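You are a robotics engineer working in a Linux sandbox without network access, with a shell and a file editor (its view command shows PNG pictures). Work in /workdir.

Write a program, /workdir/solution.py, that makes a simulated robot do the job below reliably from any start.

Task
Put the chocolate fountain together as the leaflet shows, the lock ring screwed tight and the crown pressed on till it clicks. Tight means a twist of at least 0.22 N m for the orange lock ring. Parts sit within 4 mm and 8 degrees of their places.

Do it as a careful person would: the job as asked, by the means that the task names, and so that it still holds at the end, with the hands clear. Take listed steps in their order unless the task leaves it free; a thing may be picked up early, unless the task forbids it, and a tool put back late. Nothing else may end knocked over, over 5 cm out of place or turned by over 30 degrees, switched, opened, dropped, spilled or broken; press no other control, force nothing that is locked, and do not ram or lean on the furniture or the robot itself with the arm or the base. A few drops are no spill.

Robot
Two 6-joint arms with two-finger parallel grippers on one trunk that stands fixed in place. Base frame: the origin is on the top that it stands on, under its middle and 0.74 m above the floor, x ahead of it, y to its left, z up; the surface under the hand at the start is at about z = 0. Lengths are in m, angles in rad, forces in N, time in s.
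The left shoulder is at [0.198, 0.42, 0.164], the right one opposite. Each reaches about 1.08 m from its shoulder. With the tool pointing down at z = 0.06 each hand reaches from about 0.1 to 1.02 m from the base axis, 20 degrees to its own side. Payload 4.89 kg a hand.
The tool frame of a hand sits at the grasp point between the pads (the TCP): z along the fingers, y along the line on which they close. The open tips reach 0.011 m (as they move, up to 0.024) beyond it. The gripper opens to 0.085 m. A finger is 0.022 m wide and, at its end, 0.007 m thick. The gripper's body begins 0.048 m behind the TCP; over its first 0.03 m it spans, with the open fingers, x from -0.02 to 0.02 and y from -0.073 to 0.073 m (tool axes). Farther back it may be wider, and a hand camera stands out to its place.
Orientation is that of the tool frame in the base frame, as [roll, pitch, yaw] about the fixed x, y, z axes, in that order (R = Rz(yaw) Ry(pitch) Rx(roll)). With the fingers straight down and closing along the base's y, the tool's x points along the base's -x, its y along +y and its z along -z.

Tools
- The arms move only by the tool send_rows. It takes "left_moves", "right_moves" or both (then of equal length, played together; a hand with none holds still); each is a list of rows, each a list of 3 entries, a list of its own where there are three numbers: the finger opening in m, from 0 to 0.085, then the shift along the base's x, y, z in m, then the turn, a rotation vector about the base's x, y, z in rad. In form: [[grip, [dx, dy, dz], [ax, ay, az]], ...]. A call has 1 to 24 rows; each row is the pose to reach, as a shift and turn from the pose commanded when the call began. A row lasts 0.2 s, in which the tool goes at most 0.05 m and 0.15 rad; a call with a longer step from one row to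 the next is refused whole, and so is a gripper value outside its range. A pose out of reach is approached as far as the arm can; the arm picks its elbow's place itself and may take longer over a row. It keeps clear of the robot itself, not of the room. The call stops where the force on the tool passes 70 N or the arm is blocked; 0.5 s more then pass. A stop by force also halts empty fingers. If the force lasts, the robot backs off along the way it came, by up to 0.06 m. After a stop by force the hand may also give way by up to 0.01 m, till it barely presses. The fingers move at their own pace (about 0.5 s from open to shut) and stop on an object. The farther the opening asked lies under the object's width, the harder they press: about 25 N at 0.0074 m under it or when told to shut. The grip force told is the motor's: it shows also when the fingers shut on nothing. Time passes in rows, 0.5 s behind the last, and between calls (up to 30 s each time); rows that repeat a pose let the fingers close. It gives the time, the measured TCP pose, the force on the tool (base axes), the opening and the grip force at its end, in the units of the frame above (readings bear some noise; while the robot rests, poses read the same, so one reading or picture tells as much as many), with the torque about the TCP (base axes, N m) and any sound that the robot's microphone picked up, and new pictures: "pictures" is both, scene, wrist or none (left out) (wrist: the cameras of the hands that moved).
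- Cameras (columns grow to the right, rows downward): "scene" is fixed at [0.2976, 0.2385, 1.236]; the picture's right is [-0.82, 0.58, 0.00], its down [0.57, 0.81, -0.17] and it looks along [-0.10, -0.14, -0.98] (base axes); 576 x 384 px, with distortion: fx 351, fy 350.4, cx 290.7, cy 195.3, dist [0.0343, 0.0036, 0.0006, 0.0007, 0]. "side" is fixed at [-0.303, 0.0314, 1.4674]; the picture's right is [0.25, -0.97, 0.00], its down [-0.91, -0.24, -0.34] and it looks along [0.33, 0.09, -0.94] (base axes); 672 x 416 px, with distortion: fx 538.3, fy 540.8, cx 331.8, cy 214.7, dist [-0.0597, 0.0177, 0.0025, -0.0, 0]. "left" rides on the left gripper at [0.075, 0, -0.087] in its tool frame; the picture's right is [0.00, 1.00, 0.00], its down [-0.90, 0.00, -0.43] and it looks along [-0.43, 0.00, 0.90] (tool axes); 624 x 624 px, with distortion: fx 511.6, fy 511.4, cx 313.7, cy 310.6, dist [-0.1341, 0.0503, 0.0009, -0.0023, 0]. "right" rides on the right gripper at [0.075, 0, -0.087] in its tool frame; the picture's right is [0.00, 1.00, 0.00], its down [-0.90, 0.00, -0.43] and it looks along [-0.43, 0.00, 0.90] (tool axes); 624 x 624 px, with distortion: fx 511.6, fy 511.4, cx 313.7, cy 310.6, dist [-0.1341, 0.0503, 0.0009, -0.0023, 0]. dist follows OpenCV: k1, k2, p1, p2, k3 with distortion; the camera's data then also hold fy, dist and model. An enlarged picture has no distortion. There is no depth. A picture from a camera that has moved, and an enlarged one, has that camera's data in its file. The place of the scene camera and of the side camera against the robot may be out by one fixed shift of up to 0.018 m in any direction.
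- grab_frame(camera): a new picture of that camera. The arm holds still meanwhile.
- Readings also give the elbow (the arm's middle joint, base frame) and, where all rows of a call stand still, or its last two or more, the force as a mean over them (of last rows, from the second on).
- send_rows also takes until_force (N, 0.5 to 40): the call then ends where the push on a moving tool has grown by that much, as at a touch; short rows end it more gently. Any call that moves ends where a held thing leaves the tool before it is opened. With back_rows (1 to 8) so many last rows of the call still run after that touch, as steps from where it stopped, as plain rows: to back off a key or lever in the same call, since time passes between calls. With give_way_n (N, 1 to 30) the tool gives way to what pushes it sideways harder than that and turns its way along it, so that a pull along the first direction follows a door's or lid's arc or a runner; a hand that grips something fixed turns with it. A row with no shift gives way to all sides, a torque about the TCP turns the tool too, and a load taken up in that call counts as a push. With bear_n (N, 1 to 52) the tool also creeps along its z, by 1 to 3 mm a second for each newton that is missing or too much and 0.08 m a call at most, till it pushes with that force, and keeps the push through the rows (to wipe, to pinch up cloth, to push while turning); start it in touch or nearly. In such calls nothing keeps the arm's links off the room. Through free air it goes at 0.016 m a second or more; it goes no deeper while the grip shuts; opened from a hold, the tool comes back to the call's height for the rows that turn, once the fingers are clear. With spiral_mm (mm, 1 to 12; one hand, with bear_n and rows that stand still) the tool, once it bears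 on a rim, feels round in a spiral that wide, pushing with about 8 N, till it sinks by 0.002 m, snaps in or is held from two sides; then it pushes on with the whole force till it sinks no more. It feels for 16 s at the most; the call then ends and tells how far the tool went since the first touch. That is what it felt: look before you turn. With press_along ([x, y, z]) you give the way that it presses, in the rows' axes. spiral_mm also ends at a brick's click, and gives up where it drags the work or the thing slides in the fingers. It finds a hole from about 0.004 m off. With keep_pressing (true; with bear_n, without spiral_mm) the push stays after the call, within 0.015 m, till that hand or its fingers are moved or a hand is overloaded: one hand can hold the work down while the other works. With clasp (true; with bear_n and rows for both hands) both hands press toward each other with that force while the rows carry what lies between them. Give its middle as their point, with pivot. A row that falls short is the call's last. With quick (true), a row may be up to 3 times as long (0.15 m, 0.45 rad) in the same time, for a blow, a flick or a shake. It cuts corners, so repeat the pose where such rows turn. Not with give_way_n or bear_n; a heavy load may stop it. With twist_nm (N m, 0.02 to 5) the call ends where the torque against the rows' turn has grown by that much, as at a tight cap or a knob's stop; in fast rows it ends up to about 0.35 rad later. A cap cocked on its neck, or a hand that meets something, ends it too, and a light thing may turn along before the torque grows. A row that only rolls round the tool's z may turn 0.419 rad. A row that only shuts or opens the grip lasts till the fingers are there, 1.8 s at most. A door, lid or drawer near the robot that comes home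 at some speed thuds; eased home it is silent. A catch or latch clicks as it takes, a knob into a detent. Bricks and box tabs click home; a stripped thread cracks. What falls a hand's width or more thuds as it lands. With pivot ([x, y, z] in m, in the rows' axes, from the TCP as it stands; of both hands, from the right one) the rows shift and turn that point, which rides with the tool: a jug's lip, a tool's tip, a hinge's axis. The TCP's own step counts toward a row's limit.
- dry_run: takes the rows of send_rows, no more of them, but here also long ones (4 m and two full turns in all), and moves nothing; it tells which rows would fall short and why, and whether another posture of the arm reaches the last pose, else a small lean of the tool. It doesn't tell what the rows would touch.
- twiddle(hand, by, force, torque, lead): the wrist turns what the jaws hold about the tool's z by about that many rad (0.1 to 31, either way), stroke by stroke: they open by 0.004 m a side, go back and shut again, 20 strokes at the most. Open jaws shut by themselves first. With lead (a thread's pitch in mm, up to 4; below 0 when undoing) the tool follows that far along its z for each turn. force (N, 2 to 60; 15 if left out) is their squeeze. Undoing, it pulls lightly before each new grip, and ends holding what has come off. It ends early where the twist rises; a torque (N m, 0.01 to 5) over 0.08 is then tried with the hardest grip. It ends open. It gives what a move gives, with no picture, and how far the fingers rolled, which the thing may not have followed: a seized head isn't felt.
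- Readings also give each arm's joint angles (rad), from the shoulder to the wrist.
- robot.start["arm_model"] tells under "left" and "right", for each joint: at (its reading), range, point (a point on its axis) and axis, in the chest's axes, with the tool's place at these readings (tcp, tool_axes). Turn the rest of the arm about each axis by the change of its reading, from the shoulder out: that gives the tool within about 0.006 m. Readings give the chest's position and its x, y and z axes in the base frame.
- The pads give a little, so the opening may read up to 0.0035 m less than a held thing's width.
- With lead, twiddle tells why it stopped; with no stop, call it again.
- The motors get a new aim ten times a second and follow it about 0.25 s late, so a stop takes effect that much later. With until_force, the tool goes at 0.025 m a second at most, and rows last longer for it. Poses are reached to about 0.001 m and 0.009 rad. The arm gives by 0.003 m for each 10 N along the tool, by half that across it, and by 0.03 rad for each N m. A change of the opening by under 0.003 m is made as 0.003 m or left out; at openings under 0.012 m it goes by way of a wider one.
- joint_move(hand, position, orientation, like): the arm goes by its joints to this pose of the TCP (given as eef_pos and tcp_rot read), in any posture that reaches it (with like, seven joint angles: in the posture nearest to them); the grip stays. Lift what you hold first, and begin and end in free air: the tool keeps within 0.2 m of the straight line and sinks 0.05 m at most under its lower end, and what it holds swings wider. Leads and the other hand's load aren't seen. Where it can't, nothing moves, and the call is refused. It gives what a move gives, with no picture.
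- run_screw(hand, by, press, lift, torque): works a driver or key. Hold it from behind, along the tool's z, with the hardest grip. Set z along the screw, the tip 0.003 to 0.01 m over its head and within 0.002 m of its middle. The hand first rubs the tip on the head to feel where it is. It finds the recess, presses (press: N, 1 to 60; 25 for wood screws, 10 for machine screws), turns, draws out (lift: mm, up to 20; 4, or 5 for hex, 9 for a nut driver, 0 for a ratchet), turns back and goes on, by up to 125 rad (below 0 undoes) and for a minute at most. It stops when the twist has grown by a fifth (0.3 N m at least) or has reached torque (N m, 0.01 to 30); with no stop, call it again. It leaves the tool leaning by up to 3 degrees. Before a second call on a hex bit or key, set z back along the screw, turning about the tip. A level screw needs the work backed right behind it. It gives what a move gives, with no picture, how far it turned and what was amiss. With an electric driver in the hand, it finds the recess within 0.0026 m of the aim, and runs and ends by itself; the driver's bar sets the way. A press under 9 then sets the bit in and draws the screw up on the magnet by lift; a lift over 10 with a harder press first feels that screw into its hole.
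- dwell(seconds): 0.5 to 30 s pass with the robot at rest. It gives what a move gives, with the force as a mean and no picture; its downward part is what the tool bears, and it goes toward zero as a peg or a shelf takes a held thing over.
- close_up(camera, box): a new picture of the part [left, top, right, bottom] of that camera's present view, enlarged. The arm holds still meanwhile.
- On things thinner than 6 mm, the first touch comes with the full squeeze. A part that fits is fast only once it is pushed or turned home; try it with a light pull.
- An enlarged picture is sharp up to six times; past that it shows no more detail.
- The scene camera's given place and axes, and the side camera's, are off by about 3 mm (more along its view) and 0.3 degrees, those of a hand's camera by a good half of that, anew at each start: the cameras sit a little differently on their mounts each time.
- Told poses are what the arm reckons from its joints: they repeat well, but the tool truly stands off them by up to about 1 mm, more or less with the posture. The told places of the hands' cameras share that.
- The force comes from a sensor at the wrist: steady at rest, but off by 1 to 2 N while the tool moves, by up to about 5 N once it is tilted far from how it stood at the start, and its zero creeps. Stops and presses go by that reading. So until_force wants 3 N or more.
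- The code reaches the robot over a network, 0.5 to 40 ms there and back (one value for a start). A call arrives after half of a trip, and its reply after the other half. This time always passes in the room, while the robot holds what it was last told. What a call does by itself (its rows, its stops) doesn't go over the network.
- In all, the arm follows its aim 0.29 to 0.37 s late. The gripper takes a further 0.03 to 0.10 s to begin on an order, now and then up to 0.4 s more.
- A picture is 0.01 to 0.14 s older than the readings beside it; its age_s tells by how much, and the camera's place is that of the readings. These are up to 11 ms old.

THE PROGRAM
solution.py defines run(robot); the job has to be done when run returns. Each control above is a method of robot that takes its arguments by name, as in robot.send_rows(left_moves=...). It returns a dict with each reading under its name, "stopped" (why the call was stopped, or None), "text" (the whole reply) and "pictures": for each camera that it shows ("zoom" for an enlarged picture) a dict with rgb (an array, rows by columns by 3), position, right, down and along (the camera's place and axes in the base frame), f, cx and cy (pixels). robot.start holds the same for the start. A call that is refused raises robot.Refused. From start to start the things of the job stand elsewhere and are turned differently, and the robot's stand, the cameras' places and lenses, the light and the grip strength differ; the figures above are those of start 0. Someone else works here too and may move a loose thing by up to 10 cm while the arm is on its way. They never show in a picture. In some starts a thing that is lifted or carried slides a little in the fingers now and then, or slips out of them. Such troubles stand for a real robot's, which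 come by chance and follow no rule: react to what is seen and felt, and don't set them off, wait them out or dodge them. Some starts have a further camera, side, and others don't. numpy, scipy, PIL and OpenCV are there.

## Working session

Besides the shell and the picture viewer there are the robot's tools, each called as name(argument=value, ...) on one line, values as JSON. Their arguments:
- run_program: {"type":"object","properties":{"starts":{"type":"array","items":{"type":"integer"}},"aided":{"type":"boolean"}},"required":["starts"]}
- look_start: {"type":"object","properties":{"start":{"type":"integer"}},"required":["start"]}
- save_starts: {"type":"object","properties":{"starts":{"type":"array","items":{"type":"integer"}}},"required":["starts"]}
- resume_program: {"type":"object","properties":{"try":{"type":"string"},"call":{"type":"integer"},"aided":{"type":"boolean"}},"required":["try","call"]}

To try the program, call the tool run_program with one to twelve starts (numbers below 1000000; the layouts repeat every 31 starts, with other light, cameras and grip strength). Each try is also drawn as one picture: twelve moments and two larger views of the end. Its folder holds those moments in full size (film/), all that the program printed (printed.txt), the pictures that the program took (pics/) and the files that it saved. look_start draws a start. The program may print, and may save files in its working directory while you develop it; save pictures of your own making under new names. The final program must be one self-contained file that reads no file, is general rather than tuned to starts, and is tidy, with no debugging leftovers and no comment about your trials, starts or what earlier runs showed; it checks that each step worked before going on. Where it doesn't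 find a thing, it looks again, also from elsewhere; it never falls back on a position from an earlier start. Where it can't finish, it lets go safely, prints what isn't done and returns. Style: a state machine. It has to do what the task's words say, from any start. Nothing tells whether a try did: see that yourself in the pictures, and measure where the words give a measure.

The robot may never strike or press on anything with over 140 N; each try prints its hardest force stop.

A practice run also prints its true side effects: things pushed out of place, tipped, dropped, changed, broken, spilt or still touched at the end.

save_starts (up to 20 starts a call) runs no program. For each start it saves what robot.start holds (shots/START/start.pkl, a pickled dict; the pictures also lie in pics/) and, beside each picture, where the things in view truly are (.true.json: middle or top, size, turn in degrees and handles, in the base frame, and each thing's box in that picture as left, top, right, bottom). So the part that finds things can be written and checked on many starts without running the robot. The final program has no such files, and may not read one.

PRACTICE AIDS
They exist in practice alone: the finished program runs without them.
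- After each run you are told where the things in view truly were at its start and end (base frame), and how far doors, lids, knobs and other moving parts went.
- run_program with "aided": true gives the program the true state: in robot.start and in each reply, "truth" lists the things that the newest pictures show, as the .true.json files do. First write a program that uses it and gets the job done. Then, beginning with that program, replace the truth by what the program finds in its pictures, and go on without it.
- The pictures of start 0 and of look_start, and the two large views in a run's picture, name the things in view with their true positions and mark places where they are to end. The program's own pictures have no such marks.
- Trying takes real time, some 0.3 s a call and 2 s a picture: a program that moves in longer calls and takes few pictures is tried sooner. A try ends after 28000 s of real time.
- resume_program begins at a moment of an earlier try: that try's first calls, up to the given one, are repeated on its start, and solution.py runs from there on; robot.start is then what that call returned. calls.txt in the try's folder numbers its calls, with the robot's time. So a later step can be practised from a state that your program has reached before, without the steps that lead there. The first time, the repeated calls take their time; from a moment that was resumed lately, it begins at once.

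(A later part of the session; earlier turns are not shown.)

```bash
cd /workdir; cat src/50_table.py src/55_search.py
```

```text
# ------------------------------------------------------------------------------------- what is on the table

SIGHT = 0.76                # up to this distance a hand's camera tells the parts apart


class TableMap:
    """Which cells of the table top the cameras have seen, which from near enough, and which of them were bare."""

    CELL = 0.01

    def __init__(self):
        x, y = np.meshgrid(np.arange(-0.15, 1.0, self.CELL), np.arange(-1.0, 1.1, self.CELL), indexing="ij")
        self.points = np.stack([x, y, 0 * x], axis=-1)
        self.work_area = (1.0 * ((x > 0) & (x < 0.62) & (y > -0.55) & (y < 0.72))
                          + 0.25 * ((x > -0.08) & (x < 0.8) & (y > -0.65) & (y < 0.85)))
        self.seen = np.zeros(x.shape, bool)
        self.searched = np.zeros(x.shape, bool)
        self.bare = np.zeros(x.shape, bool)

    def note(self, view):
        pixels = view.project(self.points)
        self.seen |= pick(view.clear, pixels)
        self.bare |= pick(view.clear & view.colours["table"], pixels)
        well_inside = cv2.erode(view.clear.astype(np.uint8), np.ones((31, 31))) > 0
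        self.searched |= pick(well_inside, pixels) & (length(self.points - view.camera.p) < SIGHT)

    def at(self, layer, points):
        return pick(layer.T, (points[..., :2] - self.points[0, 0, :2]) / self.CELL)

    def solid_patches(self):
        """The middles of the patches of bare table that are too big to be specks."""
        return self.points[cv2.erode(self.bare.astype(np.uint8), np.ones((5, 5))) > 0]

    def find_leaflet(self):
        """The pose of the leaflet's lower edge: a long, straight border with bare table before and beside it."""
        along = np.linspace(-0.48, 0.48, 15) * LEAFLET_WIDTH
        covered = [(x, y, 0) for x in (0.012, 0.05, 0.12) for y in along]
        free = [(x, y, 0) for x in (-0.012, -0.03) for y in along]
        free += [(x, side * (LEAFLET_WIDTH / 2 + 0.02), 0) for x in np.linspace(-0.01, 0.04, 8) for side in (-1, 1)]
        taken = self.seen & ~self.bare
        places = self.points[taken & (self.points[..., 0] > 0.3) & (np.abs(self.points[..., 1]) < 0.6)]
        best, leaflet = 0.55, None
        for yaw in np.radians(np.arange(-36, 37, 3)) if len(places) else ():
            axes = turn(yaw * UP)
            merit = (self.at(taken, places[:, None] + covered @ axes.T).mean(axis=1)
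                     * self.at(self.bare, places[:, None] + free @ axes.T).mean(axis=1))
            if merit.max() > best:
                best, leaflet = merit.max(), Pose(places[merit.argmax()], axes)
        return leaflet


class Workplace:
    """Both arms and what is known of the things round them."""

    # Joint angles that keep an arm out of the way: turned outward, or else drawn up high.
    BERTHS = np.array([[np.radians(heading), -0.15, elbow, elbow - 0.15, np.pi / 2, 0.0]
                       for elbow, headings in ((1.55, (-50, -35, -70)), (1.0, (-20, -90, -5, 15, 35, 50))) for heading in headings])

    def __init__(self, robot):
        self.robot = robot
        self.arms = [Arm(robot, "left"), Arm(robot, "right")]
        self.table = TableMap()
        self.leaflet = None
        self.places = {}            # the poses of the loose parts and of the base
        self.fallen = set()         # parts that have slipped out of the fingers
        self.fitted = [BASE]
        self.berths = {}
        reached = np.vstack([self.spheres_of(arm, arm.joints)[0] for arm in self.arms])[:, :2]
        self.bounds = np.array([[-1.0, reached[:, 1].min() - 0.12], reached.max(axis=0) + 0.06])
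        self.bounds = np.array([np.minimum(self.bounds[0], [-1.0, -0.72]), np.maximum(self.bounds[1], [0.72, 0.65])])

    def other(self, arm):
        return self.arms[1 - self.arms.index(arm)]

    @staticmethod
    def spheres_of(arm, joints):
        """Centres and radii of spheres that cover an arm's links and its hand."""
        places, axes, capsules = arm.kinematics.forward(joints[None])
        centres, radii = beads(capsules, list(range(8)), 7)
        hand = hand_spheres(arm.opening)
        return np.vstack([centres[0], places + hand[:, :3] @ axes[0].T]), np.r_[radii, hand[:, 3]]

    def screens(self, arm, joints):
        """Spheres that can block the view of an arm in this posture: its links, the other arm and the mast."""
        mast = beads(MAST, list(range(6)), 24)
        own = beads(arm.kinematics.forward(joints[None])[2], list(range(5)), 9)
        centres, radii = self.spheres_of(self.other(arm), self.other(arm).joints)
        return np.vstack([mast[0][0], own[0][0], centres]), np.r_[mast[1], own[1], radii]

    def on_fountain(self, pose):
        return length(flat(pose.p - self.places[BASE].p)) < 0.02

    def posts(self, without=()):
        """Upright cylinders (x, y, radius, height) that cover the fountain and the loose parts."""
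        posts = []
        for part, pose in self.places.items():
            if part in without:
                continue
            if pose.lean > 0.3:
                spots = pose.outward(np.linspace(0, part.solid.height, 8)[:, None] * UP)
                posts += [(x, y, part.solid.radius, z + part.solid.radius) for x, y, z in spots]
            else:
                posts += [(*pose.p[:2], radius, height + (piece.seat if part is BASE else pose.p[2]))
                          for piece in (self.fitted if part is BASE else [part]) for radius, height in piece.solid.steps]
        return np.array(posts)

    def planner(self, arm, without=(), hold=None, opening=None, other_parked=False):
        """A planner for the arm as it is, or with another load or opening, or with the other arm parked."""
        other = self.other(arm)
        places, axes, links = other.kinematics.forward((self.berths[other] if other_parked else other.joints)[None])
        hand = hand_spheres(other.opening)
        if other.hold is not None:
            hand = np.vstack([hand, other.hold.spheres()])
        balls = (places + hand[:, :3] @ axes[0].T)[None]
        capsules = tuple(np.hstack(both) for both in zip(links, (balls, balls, hand[:, 3])))
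        hold = hold or arm.hold
        rooms = [Room(capsules, self.posts(left_out), self.leaflet, self.bounds) for left_out in ((), without)]
        return Planner(arm.kinematics, *rooms, arm.opening if opening is None else opening, hold and hold.spheres())

    def path(self, arm, goal):
        """Tool poses that lead the arm to the goal, or None."""
        joints = arm.kinematics.solve_poses([goal])[0]
        route = None if np.isnan(joints[0]) else self.planner(arm).route(arm.joints, joints)
        if route is None:
            return None
        places, axes, _ = arm.kinematics.forward(route)
        return [Pose(*pose) for pose in zip(places[1:-1], axes[1:-1])] + [goal]

    def travel(self, arm, goals):
        """Take the arm to the first of the goals that there is a way to, and tell which that is."""
        for goal in goals:
            path = self.path(arm, goal)
            if path:
                arm.move(path)
                return goal
        raise Setback(f"the {arm.name} arm finds no way")

    def foreseen(self, part, done=False):
        """The workplace as it will be when a part's turn has come, or when it is done."""
        later = copy(self)
        later.fitted = LEAFLET_ORDER[:LEAFLET_ORDER.index(part) + done]
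        later.places = {other: pose for other, pose in self.places.items() if other not in later.fitted[1:]}
        return later

    def free_berths(self, arm):
        """The berths that the arm has a way to, and that the fountain will not grow into."""
        now, later = self.planner(arm), self.foreseen(CROWN, done=True).planner(arm)
        free = np.minimum(now.clearance(self.BERTHS), later.clearance(self.BERTHS)) > 0.002
        return (joints for joints in self.BERTHS[free] if now.route(arm.joints, joints) is not None)

    def choose_berths(self):
        for arm in self.arms:
            self.berths[arm] = next(self.free_berths(arm), arm.joints)

    def berthings(self):
        """Set the berths in each of the possible ways in turn, the best first."""
        self.choose_berths()
        yield
        for berths in zip_longest(*(islice(self.free_berths(arm), 1, None) for arm in self.arms)):
            self.berths.update({arm: berth for arm, berth in zip(self.arms, berths) if berth is not None})
            yield

    def park(self, arm):
        if np.abs(self.berths[arm] - arm.joints).max() > 0.05:
            places, axes, _ = arm.kinematics.forward(self.berths[arm][None])
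            self.travel(arm, [Pose(places[0], axes[0])])

    def park_both(self):
        """One arm may have to make way before the other can get to its best berth."""
        for arm in self.arms + self.arms[:1]:
            self.choose_berths()
            self.park(arm)

    def look(self, arm):
        """A new view from the arm's camera. The part in its hand counts as hiding what is behind it."""
        arm.stand(1, pictures="wrist")
        camera = arm.pose.carry(arm.mount)
        robot_parts = screened(camera.p, camera.outward(arm.rays.reshape(-1, 3)), *self.screens(arm, arm.joints))
        view = arm.view(arm.unshaded() & arm.past_load() & ~arm.enlarged(robot_parts))
        self.table.note(view)
        return view

    def visible_shares(self, arm, poses, points, weights, margin=1):
        """Which share of the weighted points the camera would see from each tool pose; 0 if it can't go there."""
        joints = arm.kinematics.solve_poses(poses)
        clear = cv2.erode((arm.unshaded() & arm.past_load()).astype(np.uint8), np.ones((margin, margin))) > 0
        shares = np.zeros(len(poses))
        for i in np.flatnonzero(self.planner(arm).clearance(joints) > 0.005):
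            camera = poses[i].carry(arm.mount)
            shown = np.flatnonzero(pick(clear, arm.lens.project(camera.inward(points))) & (length(points - camera.p) < SIGHT))
            shares[i] = weights[shown][~screened(camera.p, points[shown], *self.screens(arm, joints[i]))].sum()
        return shares / weights.sum()

    def overlook(self, wanted):
        """Take a view from high up that shows as much as can be of the wanted cells of the table."""
        points, weights = (layer[::3, ::3][wanted[::3, ::3] > 0] for layer in (self.table.points, wanted))
        offers = []
        for arm in self.arms:
            poses = [arm.gazing(np.array([x, y, 0.0]), 0.56, yaw, slant)
                     for x in (0.1, 0.25, 0.4, 0.55) for y in np.arange(-0.5, 0.7, 0.165)
                     for yaw in np.arange(8) * np.pi / 4 for slant in (0.0, 0.35)]
            shares = self.visible_shares(arm, poses, points, weights, 33)
            offers += [(share / (1 + 0.08 * arm.way_to(pose)), arm, pose) for share, pose in zip(shares, poses) if share > 0]
        return self.look_from_best(offers)

    def look_from_best(self, offers):
        """Take a view from the best of the offered (merit, arm, tool pose) that there is a way to."""
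        for _, arm, pose in sorted(offers, key=lambda offer: -offer[0])[:12]:
            path = self.path(arm, pose)
            if path:
                arm.move(path)
                return self.look(arm)
        raise Setback("no camera gets to where it is needed")

    def update_bounds(self):
        """Walls may stand right behind the table's edges; to the right there is some more room."""
        patches = self.table.solid_patches()[:, :2]
        if len(patches):
            self.bounds[0, 1] = min(self.bounds[0, 1], patches[:, 1].min() - 0.15)
            self.bounds[1] = np.maximum(self.bounds[1], patches.max(axis=0) + 0.03)


# ------------------------------------------------------------------------------------------- finding the parts

class Search:
    """Looks over the table with both hands' cameras for the parts whose places are not known."""

    LIKELY, SURE = 0.7, 1.12
    VIEWS = 10

    def __init__(self, shop):
        self.shop = shop
        self.offers = []        # (part, match) for what the views have shown so far
        self.ruled_out = []

    @property
    def missing(self):
        shop = self.shop
        return [part for part in LEAFLET_ORDER if part not in shop.places and part not in shop.fitted[1:]]

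    def run(self, interest, views):
        """Take at least so many views of the interesting cells, and go on till nothing is missing."""
        table = self.shop.table
        table.searched[:] = False
        for count in range(1, self.VIEWS + 1):
            view = self.shop.overlook(interest * np.where(table.searched, 0.02, 1.0))
            self.shop.update_bounds()
            self.collect(view)
            if count >= views:
                self.shop.leaflet = self.shop.leaflet or table.find_leaflet()
                self.settle()
                if not self.missing:
                    return
        raise Setback("can't find the " + ", ".join(part.name for part in self.missing))

    def collect(self, view):
        table = self.shop.table
        cells = table.points[(length(table.points - view.camera.p) < SIGHT) & (table.work_area > 0)]
        for part in self.missing:
            matches = [match for floor in part.floors for match in view.scan(part, Pose(floor * UP), cells)[:3]]
            if part.solid.slender:
                matches += view.scan_lying(part, cells)[:2]
            if part in self.shop.fallen:
                tumbled = [match for rest in part.tumbles for match in view.scan(part, rest, cells)]
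                matches += sorted(tumbled, key=lambda match: -match.merit)[:4]
            self.offers += [(part, view.locate_resting(part, match.pose)) for match in matches]

    def settle(self):
        """Take the best offers first. A doubtful one is checked from close by."""
        places = self.shop.places
        self.offers.sort(key=lambda offer: -offer[1].merit)
        while self.offers and self.offers[0][1].merit > self.LIKELY:
            part, match = self.offers.pop(0)
            middle = part.solid.middle(match.pose)
            taken = any(length(flat(middle - other.solid.middle(pose))) < other.solid.radius + 0.5 * part.solid.radius
                        for other, pose in places.items())
            if part in places or taken or any(part is p and length(middle - m) < 0.008 for p, m in self.ruled_out):
                continue
            if match.merit < self.SURE or part in self.shop.fallen:
                match = self.check(part, match.pose)
            if match.merit > FOUND:
                places[part] = match.pose
            else:
                self.ruled_out.append((part, middle))

    def check(self, part, pose):
        """Match a part anew in a slanting view from close by."""
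        middle = part.solid.middle(pose)
        points = middle + (part.solid.radius + 0.01) * circle(8)
        offers = []
        for arm in self.shop.arms:
            poses = [arm.gazing(middle, distance, yaw, slant) for yaw in np.arange(12) * np.pi / 6
                     for distance, slant in ((0.33, 0.45), (0.36, 0.25), (0.44, 0.4))]
            poses = [tool for tool in poses if tool.p[2] > CLUTTER_HEIGHT + 0.04]
            shares = self.shop.visible_shares(arm, poses, points, np.ones(len(points)))
            offers += [(share - length(tool.p - middle) - 0.05 * arm.way_to(tool), arm, tool)
                       for share, tool in zip(shares, poses) if share > 0.5]
        view = self.shop.look_from_best(offers)
        others = [ORIGIN] + part.tumbles if part.tumbles and part in self.shop.fallen else []
        matches = [view.locate_resting(part, guess) for guess in [pose] + [rest.shifted(flat(middle)) for rest in others]]
        return max(matches, key=lambda match: match.merit)
```

```bash
cd /workdir; cat src/60_grips.py src/70_measure.py
```

```text
# ---------------------------------------------------------------------------------------------- choosing grips

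HOVER = 0.085               # a part is measured from this far above its grip
GAPS = (0.012, 0.006)       # the open fingers leave this much room on each side of a part; less where it is tight
YAWS = np.arange(24) * np.pi / 12


@dataclass
class Grip:
    """A way to hold a part: the tool's pose in the part's own axes, free to be turned about the part's axis."""
    part: Part
    tool: Pose
    width: float
    cost: float = 0.0
    gap: float = GAPS[0]
    rest: Pose = ORIGIN         # how the part is put down

    @staticmethod
    def standing(part, tilt):
        """The pads' lower corner goes as low as it may. The part's axis crosses the tips' edge near that corner."""
        axes, side, tip = tool_axes(0.0, tilt), np.copysign(1.0, tilt), fingertip(part.grip_width)
        inset = min(PAD_HALF_WIDTH, 2.5 * MM / max(abs(np.sin(tilt)), 0.01))
        corner, crossing = (axes @ [side * (PAD_HALF_WIDTH - along), 0, tip] for along in (0, inset))
        grip = Grip(part, Pose(np.array([-crossing[0], 0, part.grip_low - corner[2]]), axes), part.grip_width)
        grip.cost = 2 * (tilt - (0.1 if part.solid.slender else -0.15)) ** 2 + 80 * grip.hold.shortfall()
        return grip

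    @staticmethod
    def lying(part, tilt, width, middle):
        """The pads go down to just above the table, and touch the part round the height middle of its axis."""
        axes, side = tool_axes(0.0, tilt), np.copysign(1.0, tilt)
        pad = (square(1, 0.05)[:, [0, 2, 1]] * [PAD_HALF_WIDTH, 0, 0.018] + (fingertip(width) - 0.018) * UP) @ axes.T
        depth = part.solid.lying(np.eye(3)[0]).outward(middle * UP)[2] - 2.5 * MM
        across = side * (depth - (side * pad[:, 0]).max())
        touching = pad[np.abs(pad[:, 0] + across) < MM]
        return Grip(part, Pose(np.array([across, 0, middle - touching[:, 2].mean()]), axes), width, (abs(tilt) - 0.9) ** 2)

    @staticmethod
    def overturned(tilt):
        """The pads take an upside-down crown by its collar, to lay it on its side."""
        collar = Grip.standing(replace(CROWN, grip_width=0.0316, grip_low=0.0135), tilt)
        tool = CROWN.solid.upside_down.relate(collar.tool)
        rest = min((CROWN.solid.lying(side * np.eye(3)[0]) for side in (-1, 1)), key=lambda lying: lying.carry(tool).axis[2])
        return Grip(CROWN, tool, collar.width, (tilt + 0.9) ** 2, rest=rest)

    @property
    def hold(self):
        return Hold(self.part, self.tool.inverse, self.rest)

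    @property
    def opening(self):
        return min(self.width + 2 * self.gap, FULL_OPENING)

    def tool_poses(self, place):
        """The tool poses of this grip on the part at a place. The fingers close level and come from above."""
        if not place.lies:
            return [Pose(place.p, turn(yaw * place.axis) @ place.R).carry(self.tool) for yaw in YAWS]
        across = unit(np.cross(UP, place.axis))
        poses = [Pose(place.p, np.column_stack([np.cross(y, place.axis), y, place.axis])).carry(self.tool)
                 for y in (across, -across)]
        return [pose for pose in poses if pose.axis[2] < 0]


def grips_for(part, place):
    if place.stands:
        return [Grip.standing(part, tilt) for tilt in np.radians([-42, -37, -28, -18, -9, 0, 9, 20, 30, 38])]
    if not place.lies:
        return [Grip.overturned(tilt) for tilt in np.radians([-60, -55, 42, 47])]
    if not part.solid.slender:
        return [Grip.standing(part, tilt) for tilt in np.radians([-52, -45, 38, 45])]
    width, middle = (0.0355, 0.073) if part is COLUMN else (part.grip_width, 0.141)
    return [Grip.lying(part, tilt, width, middle) for tilt in np.radians([-80, -70, -60, -52, 38, 45, 52, 60])]


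def straight_up(height):
    return np.outer([0, 0.5, 1], height * UP)


@dataclass
class Plan:
    """Which arm takes a part with which grip, and where it takes it."""
    arm: Arm
    grip: Grip
    tool: Pose                  # the tool's pose when it takes the part
    put: Pose                   # and when it puts it down
    spot: np.ndarray = None     # a place on the table, if the part can't go to the fountain in one move


class Chooser:
    """Finds the plan that brings a part to the fountain with the most room to spare."""

    def __init__(self, shop, part):
        self.shop, self.part = shop, part

    @staticmethod
    def cramp(planner, poses, shifts):
        """For each tool pose a cost for the lack of room at these shifts from it; infinite if it won't do."""
        spare = np.min([planner.clearance_of([pose.shifted(shift) for pose in poses]) for shift in shifts], axis=0)
        return np.where(spare > 0, np.clip(1 - spare / 0.025, 0, 1) ** 2, np.inf)

    def clutter(self, grip, poses, place):
        """A cost for bringing the hand low over things that are none of the fountain's parts."""
        hand = hand_spheres(grip.opening)
        centres = np.array([pose.outward(hand[:, :3]) for pose in poses])
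        strange = ~self.shop.table.at(self.shop.table.bare, centres)
        for part, pose in {**self.shop.places, self.part: place}.items():
            foot, top = flat(pose.p), flat(pose.outward(part.solid.height * UP))
            strange &= segment_distance(centres * [1, 1, 0], foot[None], top[None])[..., 0] > part.solid.radius + 0.015
        return (strange * np.clip(0.11 - centres[..., 2] + hand[:, 3], 0, None)).sum(axis=1) * 8

    def lift(self, place):
        """The shifts that lift the part from its place: out of a hole, off the fountain, or from under the mast."""
        part = self.part
        height = max(HOVER, part.mouth + 0.02 - place.p[2]) if self.shop.on_fountain(place) else HOVER
        first = 0.035 * (place.axis if place.stands else UP)
        away = flat(place.p) - [min(place.p[0], 0.05), 0, 0]
        aside = flat(first) + unit(away) * max(part.solid.radius + 0.055 - length(away), 0.0)
        return [first, 0.04 * UP + aside, height * UP + aside]

    def take_costs(self, arm, grip, place):
        """Tool poses that take the part from a place, and their costs."""
        poses = grip.tool_poses(place)
        handled = [self.part, BASE] if self.shop.on_fountain(place) else [self.part]
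        empty, loaded = (self.shop.planner(arm, handled, hold, opening, other_parked=True)
                         for hold, opening in ((None, grip.opening), (grip.hold, grip.width)))
        cramp = np.maximum(self.cramp(empty, poses, straight_up(HOVER)),
                           self.cramp(loaded, poses, self.lift(place)[1:]))
        return poses, cramp + self.clutter(grip, poses, place)

    def put_costs(self, arm, hold, spot=None):
        """Tool poses that put the part on the fountain, or on a spot of the table, and their costs."""
        part = self.part
        foot = spot if spot is not None else self.shop.places[BASE].p + (part.seat + hold.shortfall()) * UP
        poses = [hold.tool_for(foot, yaw) for yaw in YAWS]
        rise = max(part.mouth + 0.02 - foot[2], HOVER) if spot is None else HOVER
        shop, handled = (self.shop.foreseen(part, done=True), [BASE]) if spot is None else (self.shop, [part])
        planner = shop.planner(arm, handled, hold, part.grip_width + 2 * GAPS[0], other_parked=True)
        return poses, self.cramp(planner, poses, straight_up(rise))

    def takings(self, place):
        """(arm, grip, tool poses, costs) for each grip with which an arm can take the part from a place."""
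        takings = []
        for arm in self.shop.arms:
            for wide in grips_for(self.part, place):
                for grip in (wide, replace(wide, gap=GAPS[1], cost=wide.cost + 0.5)):
                    poses, costs = self.take_costs(arm, grip, place)
                    if np.isfinite(costs).any():
                        takings.append((arm, grip, poses, costs))
                        break
        return takings

    def options(self, takings, spot, from_here):
        """Plans for all ways on to the fountain or to a spot, the best first."""
        options = []
        for arm, grip, takes, take_costs in takings:
            puts, put_costs = self.put_costs(arm, grip.hold, spot)
            before, after = (np.nan_to_num(arm.kinematics.solve_poses(poses)) for poses in (takes, puts))
            costs = take_costs[:, None] + put_costs + 0.06 * np.abs(before[:, None] - after).sum(axis=2)
            costs += 0.03 * np.abs(before - arm.joints).sum(axis=1)[:, None] + grip.cost + 0.2 * (not arm.calibrated)
            barred = self.shop.planner(arm, [self.part]).barred
            costs[barred(before[:, None], after) | from_here & barred(arm.joints, after)] = np.inf
            options += [(row.min(), Plan(arm, grip, take, puts[row.argmin()], spot))
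                        for take, row in zip(takes, costs) if row.min() < np.inf]
        return [plan for _, plan in sorted(options, key=lambda option: option[0])]

    def plans(self, takings, spot=None, from_here=True):
        """Good plans for which the arm has a way from the part to the goal, and from where it is to the part."""
        options = self.options(takings, spot, from_here)
        for plan in options[:4] + options[4::max(len(options) // 8, 1)]:
            arm, grip = plan.arm, plan.grip
            rise = HOVER if spot is not None else self.part.mouth + 0.02 - plan.put.carry(grip.hold.pose).p[2]
            lift = self.lift(plan.tool.carry(grip.hold.pose))[-1]
            over_part, lifted, over_goal = arm.kinematics.solve_poses(
                [plan.tool.raised(HOVER), plan.tool.shifted(lift), plan.put.raised(rise)])
            there = self.shop.planner(arm, opening=grip.opening, other_parked=True)
            onward = self.shop.planner(arm, [self.part], grip.hold, grip.width, other_parked=True)
            if onward.route(lifted, over_goal) is not None and (
                    not from_here or there.route(arm.joints, over_part) is not None):
                yield plan

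    def free_spots(self):
        """Bare places on the table with room round them, the most central first."""
        table, radius = self.shop.table, self.part.solid.radius
        spots = table.points[::5, ::5][table.work_area[::5, ::5] > 0.5]
        spots = spots[table.at(table.bare, spots[:, None] + (radius + 0.015) * square(1, 0.4)).all(axis=1)]
        posts = self.shop.posts([self.part])
        room = (length(spots[:, None, :2] - posts[:, :2]) - posts[:, 2]).min(axis=1) - radius
        order = np.argsort(length(spots - [0.35, 0.05, 0]) - 2 * np.minimum(room, 0.08))
        return spots[order][room[order] > 0.025]

    def direct(self, from_here=True):
        """A plan that takes the part straight to the fountain, or None. All but the auger have to stand for that."""
        place = self.shop.places[self.part]
        for _ in self.shop.berthings() if place.stands or self.part is AUGER else ():
            for plan in self.plans(self.takings(place), None, from_here):
                return plan
        return None

    def goes_on_from(self, place):
        """Can the part be brought to the fountain from a place, or at least be stood up if it lies there?"""
        return any(self.plans(self.takings(place), None if place.stands else flat(place.p), from_here=False))

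    def by_way_of_spot(self):
        """A plan that takes the part to a spot from where it can go on at its turn, or None."""
        later = Chooser(self.shop.foreseen(self.part), self.part)
        for _ in self.shop.berthings() if self.part is not AUGER else ():
            takings = self.takings(self.shop.places[self.part])
            for spot in self.free_spots()[:20] if takings else ():
                for plan in islice(self.plans(takings, spot), 1):
                    if later.goes_on_from(plan.put.carry(plan.grip.hold.pose)):
                        return plan
        return None


def next_plan(shop):
    """The plan for the part whose turn it is. Before the fountain grows, parts that it would cut off are moved."""
    for part in LEAFLET_ORDER[2:] if shop.fitted == [BASE] else ():
        if part in shop.places and not Chooser(shop.foreseen(part), part).direct(from_here=False):
            plan = Chooser(shop, part).by_way_of_spot()
            if plan:
                return plan
    chooser = Chooser(shop, LEAFLET_ORDER[len(shop.fitted)])
    plan = chooser.direct() or chooser.by_way_of_spot()
    if plan is None:
        raise Setback("no arm can bring it to the fountain")
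    return plan


# --------------------------------------------------------------------------------------- measuring from close by

def views_all_round(shop, arm, middle, least_distance):
    """Up to four views of a point, from near and far, with the hand turned differently for each."""
    poses = [arm.gazing(middle, least_distance + more, yaw, slant)
             for yaw in YAWS for more, slant in ((0.0, 0.35), (0.09, 0.2), (0.04, 0.65))]
    usable = np.flatnonzero(shop.visible_shares(arm, poses, middle + 0.04 * circle(8), np.ones(8)) > 0.7)
    usable = usable[np.argsort(arm.kinematics.solve_poses(poses)[usable, 5])]
    for count, sector in enumerate(np.array_split(usable, 4)):
        ranks = np.abs(np.arange(len(sector)) - len(sector) / 2) + len(sector) * (sector % 3 != count % 2)
        path = next(filter(None, (shop.path(arm, poses[i]) for i in sector[np.argsort(ranks)][:3])), None)
        if path:
            arm.move(path)
            yield shop.look(arm)


def calibrate(shop, arm):
    """Find how the camera truly sits on its hand, from views of the fountain with the hand turned all round."""
    height, place = stacked(shop.fitted).solid.height, shop.places[BASE]
    middle = place.p + max(height - 0.06, 0.07) * UP
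    expected = np.array([10, 10, 0.7, 1.5, 1.5, 1.5, 3, 3, 3]) * MM
    effects, misses, blind = [np.diag(0.4 * MM / expected)], [np.zeros(9)], 0
    for view in views_all_round(shop, arm, middle, 0.19 + height - middle[2]):
        match = match_fountain(shop, view, shop.fitted, 3 * MM * np.eye(3))
        if match.merit > FOUND:
            axes = view.camera.R
            effects.append(np.hstack([np.eye(3), -axes, np.cross(middle - view.camera.p, axes.T).T]))
            misses.append(match.pose.p - flat(place.p))
        else:
            blind += 1
    if blind >= len(effects):
        if shop.fitted == [BASE]:
            del shop.places[BASE]
        raise Setback(f"the {arm.name} camera does not see the fountain")
    errors = np.linalg.lstsq(np.vstack(effects), np.concatenate(misses), rcond=None)[0]
    shop.places[BASE] = Pose(flat(place.p + errors[:3]))
    arm.mount = arm.mount.carry(Pose(errors[3:6], turn(errors[6:])))
    arm.calibrated = True


def measure_hold(arm):
    """Match the part in the hand in the last picture. It may have slid along the pads and turned between them."""
    part, pose, view = arm.hold.part, arm.held_pose, arm.view(arm.unshaded())
    x, y, z = arm.pose.R.T
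    sideways = np.cross(y, pose.axis)
    by_its_rim = part is CROWN              # then it can also rock from side to side
    pivot = part.solid.height if by_its_rim else pose.inward(arm.pose.outward(0.01 * UP))[2]
    shifts, turns = np.array([x, z, 0.15 * y]) * MM, np.array([0.015 * y, (0.1 if by_its_rim else 0.003) * sideways])

    def swung(pose, axis, most):
        hinge = pose.outward(pivot * UP)
        angles = np.arange(0, most, 1.2 * MM / max(part.solid.radius, part.solid.height))
        spins = [turn(angle * axis) for angle in np.r_[angles, -angles[1:]]]
        return [Pose(hinge + spin @ (pose.p - hinge), spin @ pose.R) for spin in spins]

    poses = swung(pose, sideways, 0.22) if by_its_rim else [pose]
    unmoved = view.locate(part.solid, part.colour, poses, 0.4 * shifts, 0.4 * turns, pivot, reach=0.7 * MM)
    poses = swung(unmoved.pose if by_its_rim else pose, y, 0.3)
    moved = view.locate(part.solid, part.colour, poses, 3 * shifts, 3 * turns, pivot, reach=0.01)
    return moved if moved.edges > unmoved.edges + (0.06 if moved.doubt < 0.8 * MM else 0.25) else unmoved


def match_fountain(shop, view, parts, shifts):
    """Match the fountain that these parts make. If it turns out to stand elsewhere, that is a setback."""
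    fountain, place = stacked(parts), shop.places[BASE]
    match = view.locate(fountain.solid, fountain.colour, [place], shifts)
    if match.edges < 0.55:
        elsewhere = view.locate(fountain.solid, fountain.colour, [place], shifts, reach=0.11)
        if elsewhere.edges > match.edges + 0.2 and elsewhere.merit > FOUND:
            match = elsewhere
    if match.edges > 0.5 and length(flat(match.pose.p - place.p)) > 0.012:
        shop.places[BASE] = Pose(flat(match.pose.p))
        raise Setback("the fountain has moved")
    return match


def sight_fountain(shop, view, parts):
    """Update the fountain's place from a view. Tells whether it showed well enough for that."""
    match = match_fountain(shop, view, parts, np.diag([2, 2, 0.3]) * MM)
    clear = match.edges > 0.55 and match.doubt < 0.8 * MM
    if clear:
        shop.places[BASE] = Pose(flat(match.pose.p))
    return clear


def measure_fitted(shop, view, part):
    """Match a part that is expected on the fountain: in its seat, leaning there, or hanging somewhere above it."""
    if not sight_fountain(shop, view, shop.fitted + [part]):
        sight_fountain(shop, view, shop.fitted)
    seat = shop.places[BASE].raised(part.seat)
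    freedom = np.diag([0.4, 0.4, 2]) * MM, 0.015 * np.eye(3)[:2]
    rises = np.arange(0, part.mouth - part.seat + 0.004, 1.5 * MM)
    guesses = [[seat.raised(rise) for rise in some] for some in np.array_split(rises, 6)]
    if part is AUGER:
        guesses.append([Pose.along(seat.p, UP + slope) for slope in square(0.12, 0.01) if length(slope) < 0.12])
    matches = [view.fit(part.solid, part.colour, seat.raised(rise), *freedom) for rise in (0, 0.003, 0.006)]
    matches += [view.locate(part.solid, part.colour, poses, *freedom, reach=1.5 * MM) for poses in guesses]
    return max(matches, key=lambda match: match.merit)


def side_views(shop, arm, part):
    """Slanting views of the part's seat, from up to three sides in turn."""
    middle = shop.places[BASE].p + (part.seat + 0.6 * part.solid.height) * UP
    points = np.vstack([middle + part.solid.radius * circle(8) + rise * part.solid.height * UP for rise in (-0.4, 0.4)])
    poses = [arm.gazing(middle, distance, yaw, slant) for yaw in YAWS for distance, slant in ((0.26, 0.8), (0.28, 0.55))]
    merits = shop.visible_shares(arm, poses, points, np.ones(len(points)))
    merits = np.where(merits > 0.5, merits + [0.5 * pose.axis[2] - 0.15 * arm.way_to(pose) for pose in poses], -np.inf)
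    for _ in range(3):
        yield shop.look_from_best([(merit, arm, pose) for merit, pose in zip(merits, poses) if merit > -np.inf])
        merits -= [length(pose.p - arm.pose.p) < 0.1 for pose in poses]
```

```bash
cd /workdir; cat src/80_assembly.py
```

```text
# ------------------------------------------------------------------------------------------- the state machine

THREAD_START = 0.083        # the lock ring's foot rests here before it is screwed down
THREAD_PITCH_MM = 3.0
TIGHT = (0.35, 0.28)        # N m, well over the twist that the task asks for; the second if the fingers slip


class Assembly:
    """The job. Each state is a method that does one step, checks it and returns the next state."""

    SETBACKS = 10           # so many are put up with for each part

    def __init__(self, robot):
        self.robot = robot
        self.shop = Workplace(robot)
        self.part, self.arm, self.plan = BASIN, self.shop.arms[0], None
        self.setbacks, self.jams = Counter(), Counter()
        self.last_seen = None               # the pose in which the part was seen or held last
        self.secured = False                # whether the part has been screwed tight or has clicked
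        self.auger_lean = np.zeros(3)       # how far the top of the fitted auger stands off the axis

    def run(self):
        state = self.survey
        while state is not None:
            state = self.attempt(state)
            if state is not None and self.setbacks[self.part] > self.SETBACKS:
                state = self.give_up()

    def attempt(self, state):
        try:
            return state()
        except (Setback, self.robot.Refused) as setback:
            self.note(setback)
            return self.recover

    def note(self, setback):
        print(f"{self.part.name}: {setback}")
        self.setbacks[self.part] += 1

    # Finding and taking a part

    def survey(self):
        self.shop.park_both()
        Search(self.shop).run(self.shop.table.work_area, views=4)
        return self.choose

    def choose(self):
        shop = self.shop
        if len(shop.fitted) == len(LEAFLET_ORDER):
            return self.finish
        self.part = LEAFLET_ORDER[len(shop.fitted)]
        if self.part not in shop.places or BASE not in shop.places:
            return self.survey
        self.plan = next_plan(shop)
        self.part = self.plan.grip.part
        self.take_over(self.plan.arm)
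        return self.approach

    def take_over(self, arm):
        self.shop.park(self.shop.other(arm))
        self.arm = arm
        if not arm.calibrated:
            calibrate(self.shop, arm)

    def approach(self):
        """Go over the part and measure where it is now."""
        self.arm.grip = self.plan.grip.opening
        self.shop.travel(self.arm, [self.plan.tool.raised(HOVER)])
        self.measure_part(tolerance=0.014)
        return self.reach

    def measure_part(self, tolerance):
        """Look at the part below the hand and aim the grip anew."""
        shop, part, plan = self.shop, self.part, self.plan
        before = self.last_seen = shop.places.pop(part)
        view = shop.look(self.arm)
        match = measure_fitted(shop, view, part) if shop.on_fountain(before) else view.locate_resting(part, before)
        if not match.confirms:
            raise Setback("it is not where it was")
        shop.places[part] = match.pose
        aim = plan.tool
        plan.tool = min(plan.grip.tool_poses(match.pose), key=lambda tool: length(rotvec_of(tool.R @ aim.R.T)))
        if length(plan.tool.p - aim.p) > tolerance:
            raise Setback("it has moved")

    def reach(self):
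        """Lower the open fingers round the part, and see that it is still there."""
        arm, plan = self.arm, self.plan
        arm.move([plan.tool.raised(0.06), plan.tool.raised(0.032)], 0.5)
        if arm.feel(plan.tool, 0.025, 5):
            raise Setback("the fingers touched something on their way down")
        self.measure_part(tolerance=0.004)
        return self.grasp

    def grasp(self):
        shop, arm, part, plan = self.shop, self.arm, self.part, self.plan
        arm.set_grip(0.0)
        if abs(arm.opening - plan.grip.width) > 0.004:
            raise Setback(f"the fingers shut to {arm.opening / MM:.0f} mm")
        place = self.last_seen = shop.places.pop(part)
        meant = plan.grip.hold.pose
        missed = arm.pose.inward(plan.tool.outward(meant.p)) - meant.p
        arm.hold = replace(plan.grip.hold, pose=meant.shifted([1, 0, 1] * missed))
        way_up = [arm.pose.shifted(shift) for shift in Chooser(shop, part).lift(place)]
        arm.move(way_up[:1], 0.2)
        arm.move(way_up[1:], 0.5)
        return self.carry if plan.spot is None else self.set_down

    def check_hold(self):
        arm = self.arm
        match = measure_hold(arm)
        if match.edges < 0.4 or not arm.grips(self.plan.grip.width):
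            raise Setback("it can't be made out in the hand")
        arm.hold.pose = arm.pose.relate(match.pose)

    def let_go(self, top):
        """Open the fingers and rise till they are clear above a height."""
        arm = self.arm
        arm.set_grip(self.plan.grip.opening)
        arm.hold = None
        arm.move([arm.pose.raised(max(0.06, top + 0.05 - arm.pose.p[2]))], 0.4)

    def set_down(self):
        """Put the part on a free spot, to take it anew from there."""
        shop, arm, part, spot = self.shop, self.arm, self.part, self.plan.spot
        poses, costs = Chooser(shop, part).put_costs(arm, arm.hold, spot)
        planned = np.array([length(rotvec_of(pose.R @ self.plan.put.R.T)) < 0.13 for pose in poses])
        shop.travel(arm, [pose.raised(HOVER) for pose in arm.handiest(poses, costs - 2 * planned)])
        shop.look(arm)
        self.check_hold()
        high, near, down = (arm.hold.tool_for(spot + height * UP, arm.yaw) for height in (0.04, 0.008, -0.003))
        arm.move([high], 0.4)
        if not arm.feel(near, 0.02, 5):
            arm.feel(down, 0.006, 3)
        shop.places[part] = Pose(flat(arm.held_pose.p)) if arm.held_pose.stands else arm.held_pose
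        self.let_go(part.solid.height)
        return self.choose

    # Fitting it

    def carry(self):
        """Bring the part over the fountain, to where the camera sees most of the fountain past it."""
        shop, arm, part = self.shop, self.arm, self.part
        poses, costs = Chooser(shop, part).put_costs(arm, arm.hold)
        rise = part.mouth + 0.02 - part.seat - arm.hold.shortfall()
        solid, place = stacked(shop.fitted).solid, shop.places[BASE]
        for pose in arm.handiest(poses, costs)[:8]:
            above = pose.raised(rise)
            points = place.outward(solid.outline(place.inward(above.carry(arm.mount).p), 16)[0])
            ahead = np.cross(pose.R[:, 1], UP)
            stands = [above.shifted(way * ahead + side * pose.R[:, 1] + lift * UP)
                      for way in np.arange(-0.1, 0.125, 0.01) for side in (0, -0.04, 0.04) for lift in (0, 0.03)]
            shares = shop.visible_shares(arm, stands, points, np.exp((points[:, 2] - solid.height) / 0.04))
            merits = shares + (shares > 0) - [2 * length(stand.p - above.p) for stand in stands]
            path = shop.path(arm, stands[merits.argmax()])
            if path:
                arm.move(path)
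                return self.align
        raise Setback("there is no way to the fountain")

    def align(self):
        """Measure both the part in the hand and the fountain in one picture, so that its errors cancel."""
        view = self.shop.look(self.arm)
        self.check_hold()
        sight_fountain(self.shop, view, self.shop.fitted)
        return self.insert

    def insert(self):
        """Lower the part along the fountain's axis till it sits."""
        shop, arm, part = self.shop, self.arm, self.part
        yaw, axis = arm.yaw, shop.places[BASE].p
        seat = (THREAD_START if part is RING else part.seat) + arm.hold.shortfall()
        entry = axis + self.auger_lean * (part is COLUMN)

        def at(height, over):
            return arm.hold.tool_for(over + height * UP, yaw)

        arm.move([at(max(arm.held_pose.p[2], part.mouth + 0.012), entry), at(part.mouth + 0.008, entry)], 0.3)
        arm.sounds = ""
        way = [at(part.mouth - 0.012, entry), at(part.mouth - 0.04, axis)] if part is COLUMN else []
        stuck = any(arm.feel(pose, 0.02, 5) for pose in way + [at(seat + 0.005, axis)])
        slack = {RING: 0.004, CROWN: 0.006}.get(part, 0.009)
        if stuck and self.jams[part] and arm.held_pose.p[2] > seat + slack:
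            arm.stand(3, bear_n=8, spiral_mm=4, press_along=[0, 0, -1])
            axis = flat(arm.held_pose.p)
            stuck = arm.held_pose.p[2] > seat + 0.006 and arm.feel(at(seat + 0.005, axis), 0.02, 5)
        if not stuck:
            arm.feel(at(seat - (3 if part is CROWN else 1.2) * MM, axis), 0.006, 12 if part is CROWN else 4)
        short = arm.held_pose.p[2] - seat
        if short > slack:
            self.jams[part] += 1
            raise Setback(f"it stuck {short / MM:.0f} mm above its seat")
        self.secured = part is CROWN and "snap" in arm.sounds
        self.last_seen = arm.held_pose
        self.let_go(max(part.mouth, seat + part.solid.height))
        return self.inspect

    def upright_over_fountain(self, height, opening):
        """Bring a hand that points straight down over the fountain: the one with more room to turn there."""
        shop = self.shop
        poses = [Pose(shop.places[BASE].p + height * UP, tool_axes(yaw)) for yaw in YAWS]
        shop.choose_berths()
        room = {}
        for arm in shop.arms:
            planner = shop.planner(arm, [BASE], opening=opening, other_parked=True)
            joints = arm.kinematics.solve_poses(poses)
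            room[arm] = np.where(planner.barred(arm.joints, joints), -1.0, np.minimum(planner.clearance(joints), 0.01))
        self.take_over(max(shop.arms, key=lambda arm: np.maximum(room[arm], -0.03).mean() + 0.002 * (arm is self.arm)))
        arm = self.arm
        arm.grip = opening
        wrist = np.abs(arm.kinematics.solve_poses(poses)[:, 5])
        shop.travel(arm, [poses[i].raised(0.06) for i in np.argsort(wrist) if room[arm][i] > 0])

    def turn_ring(self, way, torque):
        """Screw the lock ring down (way 1) or up (way -1). Tells why the turning ended."""
        shop = self.shop
        grip = Grip.standing(RING, 0.0)
        self.upright_over_fountain(THREAD_START + grip.tool.p[2], grip.opening)
        arm = self.arm
        ring = measure_fitted(shop, shop.look(arm), RING)
        if not ring.confirms:
            raise Setback("it is not on the neck")
        tool = Pose(shop.places[BASE].p + (ring.pose.p[2] + grip.tool.p[2]) * UP, tool_axes(arm.yaw))
        arm.move([tool.raised(0.02)], 0.4)
        if arm.feel(tool, 0.02, 6):
            raise Setback("the fingers touched something on their way down")
        arm.reply = self.robot.twiddle(hand=arm.name, by=20 * way, force=25, torque=torque, lead=THREAD_PITCH_MM * way)
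        stopped = arm.reply["stopped"] or "no stop was felt"
        self.let_go(RING.mouth)
        return stopped

    def tighten(self):
        stopped = self.turn_ring(1, TIGHT[self.jams["thread"] > 1])
        self.secured = "rose to the torque asked for" in stopped
        if not self.secured:
            self.jams["thread"] += 1
            raise Setback(f"it is not tight: {stopped}")
        return self.inspect

    def loosen(self):
        """Back off a ring that has gone tight above its seat, to start it anew."""
        self.note("it is tight above its seat")
        self.turn_ring(-1, 2 * TIGHT[0])
        self.secured = False
        return self.inspect

    def press(self):
        """Push the crown home with the fingertips on its rim."""
        opening = 2 * (CROWN.solid.radius - 4.5 * MM)
        height = CROWN.seat + CROWN.solid.height + fingertip(opening)
        self.upright_over_fountain(height, opening)
        arm = self.arm
        sight_fountain(self.shop, self.shop.look(arm), LEAFLET_ORDER)
        tool = Pose(self.shop.places[BASE].p + height * UP, tool_axes(arm.yaw))
        arm.move([tool.raised(0.015)], 0.3)
        pushed_home = arm.feel(tool.raised(-0.02), 0.008, 35)
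        arm.move([tool.raised(0.06)], 0.4)
        self.secured = "snap" in arm.sounds or pushed_home
        if not self.secured:
            raise Setback("it was not under the fingertips")
        return self.inspect

    def inspect(self):
        """See from the side whether the part sits in its place."""
        shop, part = self.shop, self.part
        astray = None
        for view in side_views(shop, self.arm, part):
            match = measure_fitted(shop, view, part)
            if not match.confirms:
                continue
            rise = match.pose.p[2] - part.seat
            if part is RING and not self.secured and match.pose.p[2] < THREAD_START + 0.003:
                return self.tighten
            if part is CROWN and not self.secured and match.pose.lean < 0.2:
                return self.press
            if abs(rise) < 0.0035 and match.pose.lean < (0.125 if part is AUGER else 0.08):
                print(f"{part.name}: fitted, {rise / MM:+.1f} mm and {np.degrees(match.pose.lean):.1f} degrees off its seat")
                if part is AUGER:
                    self.auger_lean = flat(match.pose.axis) * part.solid.height
                shop.fitted.append(part)
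                self.secured, self.last_seen = False, None
                return self.choose
            astray = match.pose
        if astray is None:
            self.note("it is not on the fountain")
            return self.search
        if part is RING and self.secured:
            return self.loosen
        shop.places[part], self.secured = astray, False
        raise Setback("it does not sit in its place")

    # Setbacks and endings

    def search(self):
        """Look for a part that is missing, first round where it was last."""
        table = self.shop.table
        near = length(table.points - flat(self.last_seen.p)) < 0.14 + self.part.solid.radius
        Search(self.shop).run(near + 0.02 * table.work_area, views=1)
        return self.choose

    def recover(self):
        """Get the hand clear after a setback, and pick the job up again."""
        shop, arm, part = self.shop, self.arm, self.part
        if arm.hold is not None and arm.grips(self.plan.grip.width):
            arm.move([arm.pose.raised(max(part.mouth + 0.02 - arm.held_pose.p[2], 0.01))], 0.3)
            return self.carry if self.plan.spot is None else self.set_down
        if arm.hold is not None:
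            self.last_seen, arm.hold = arm.held_pose, None
            shop.fallen.add(part)
        if self.plan is not None:
            arm.set_grip(max(arm.grip, self.plan.grip.opening))
        if arm.pose.p[2] < 0.3:
            arm.move([arm.pose.raised(HOVER)], 0.4)
        if part in shop.places or BASE not in shop.places or self.last_seen is None:
            return self.choose
        return self.inspect if length(flat(self.last_seen.p - shop.places[BASE].p)) < 0.11 else self.search

    def finish(self):
        shop = self.shop
        whole = any(sight_fountain(shop, view, shop.fitted) for view in side_views(shop, self.arm, MEDIUM_TIER))
        shop.park_both()
        print("The fountain is put together." if whole else "All parts are on, but the fountain does not look as it should.")

    def give_up(self):
        """Put down what is held, get the hands clear, and tell what is not done."""
        for step in (self.recover, self.put_back, self.put_down_here, self.shop.park_both):
            self.attempt(step)
        left = [part.name for part in LEAFLET_ORDER if part not in self.shop.fitted]
        print("Not done: " + (", ".join(left) or "the last look at the fountain"))

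    def put_back(self):
        if self.arm.hold is not None:
            origin, spots = self.last_seen, Chooser(self.shop, self.part).free_spots()
            stood_loose = origin.stands and not self.shop.on_fountain(origin)
            self.plan.spot = origin.p if stood_loose or not len(spots) else spots[0]
            self.set_down()

    def put_down_here(self):
        arm = self.arm
        if arm.hold is not None:
            arm.feel(arm.pose.raised(-arm.held_pose.p[2]), 0.02, 4)
            self.let_go(arm.held_pose.p[2] + self.part.solid.height)


def run(robot):
    Assembly(robot).run()
```

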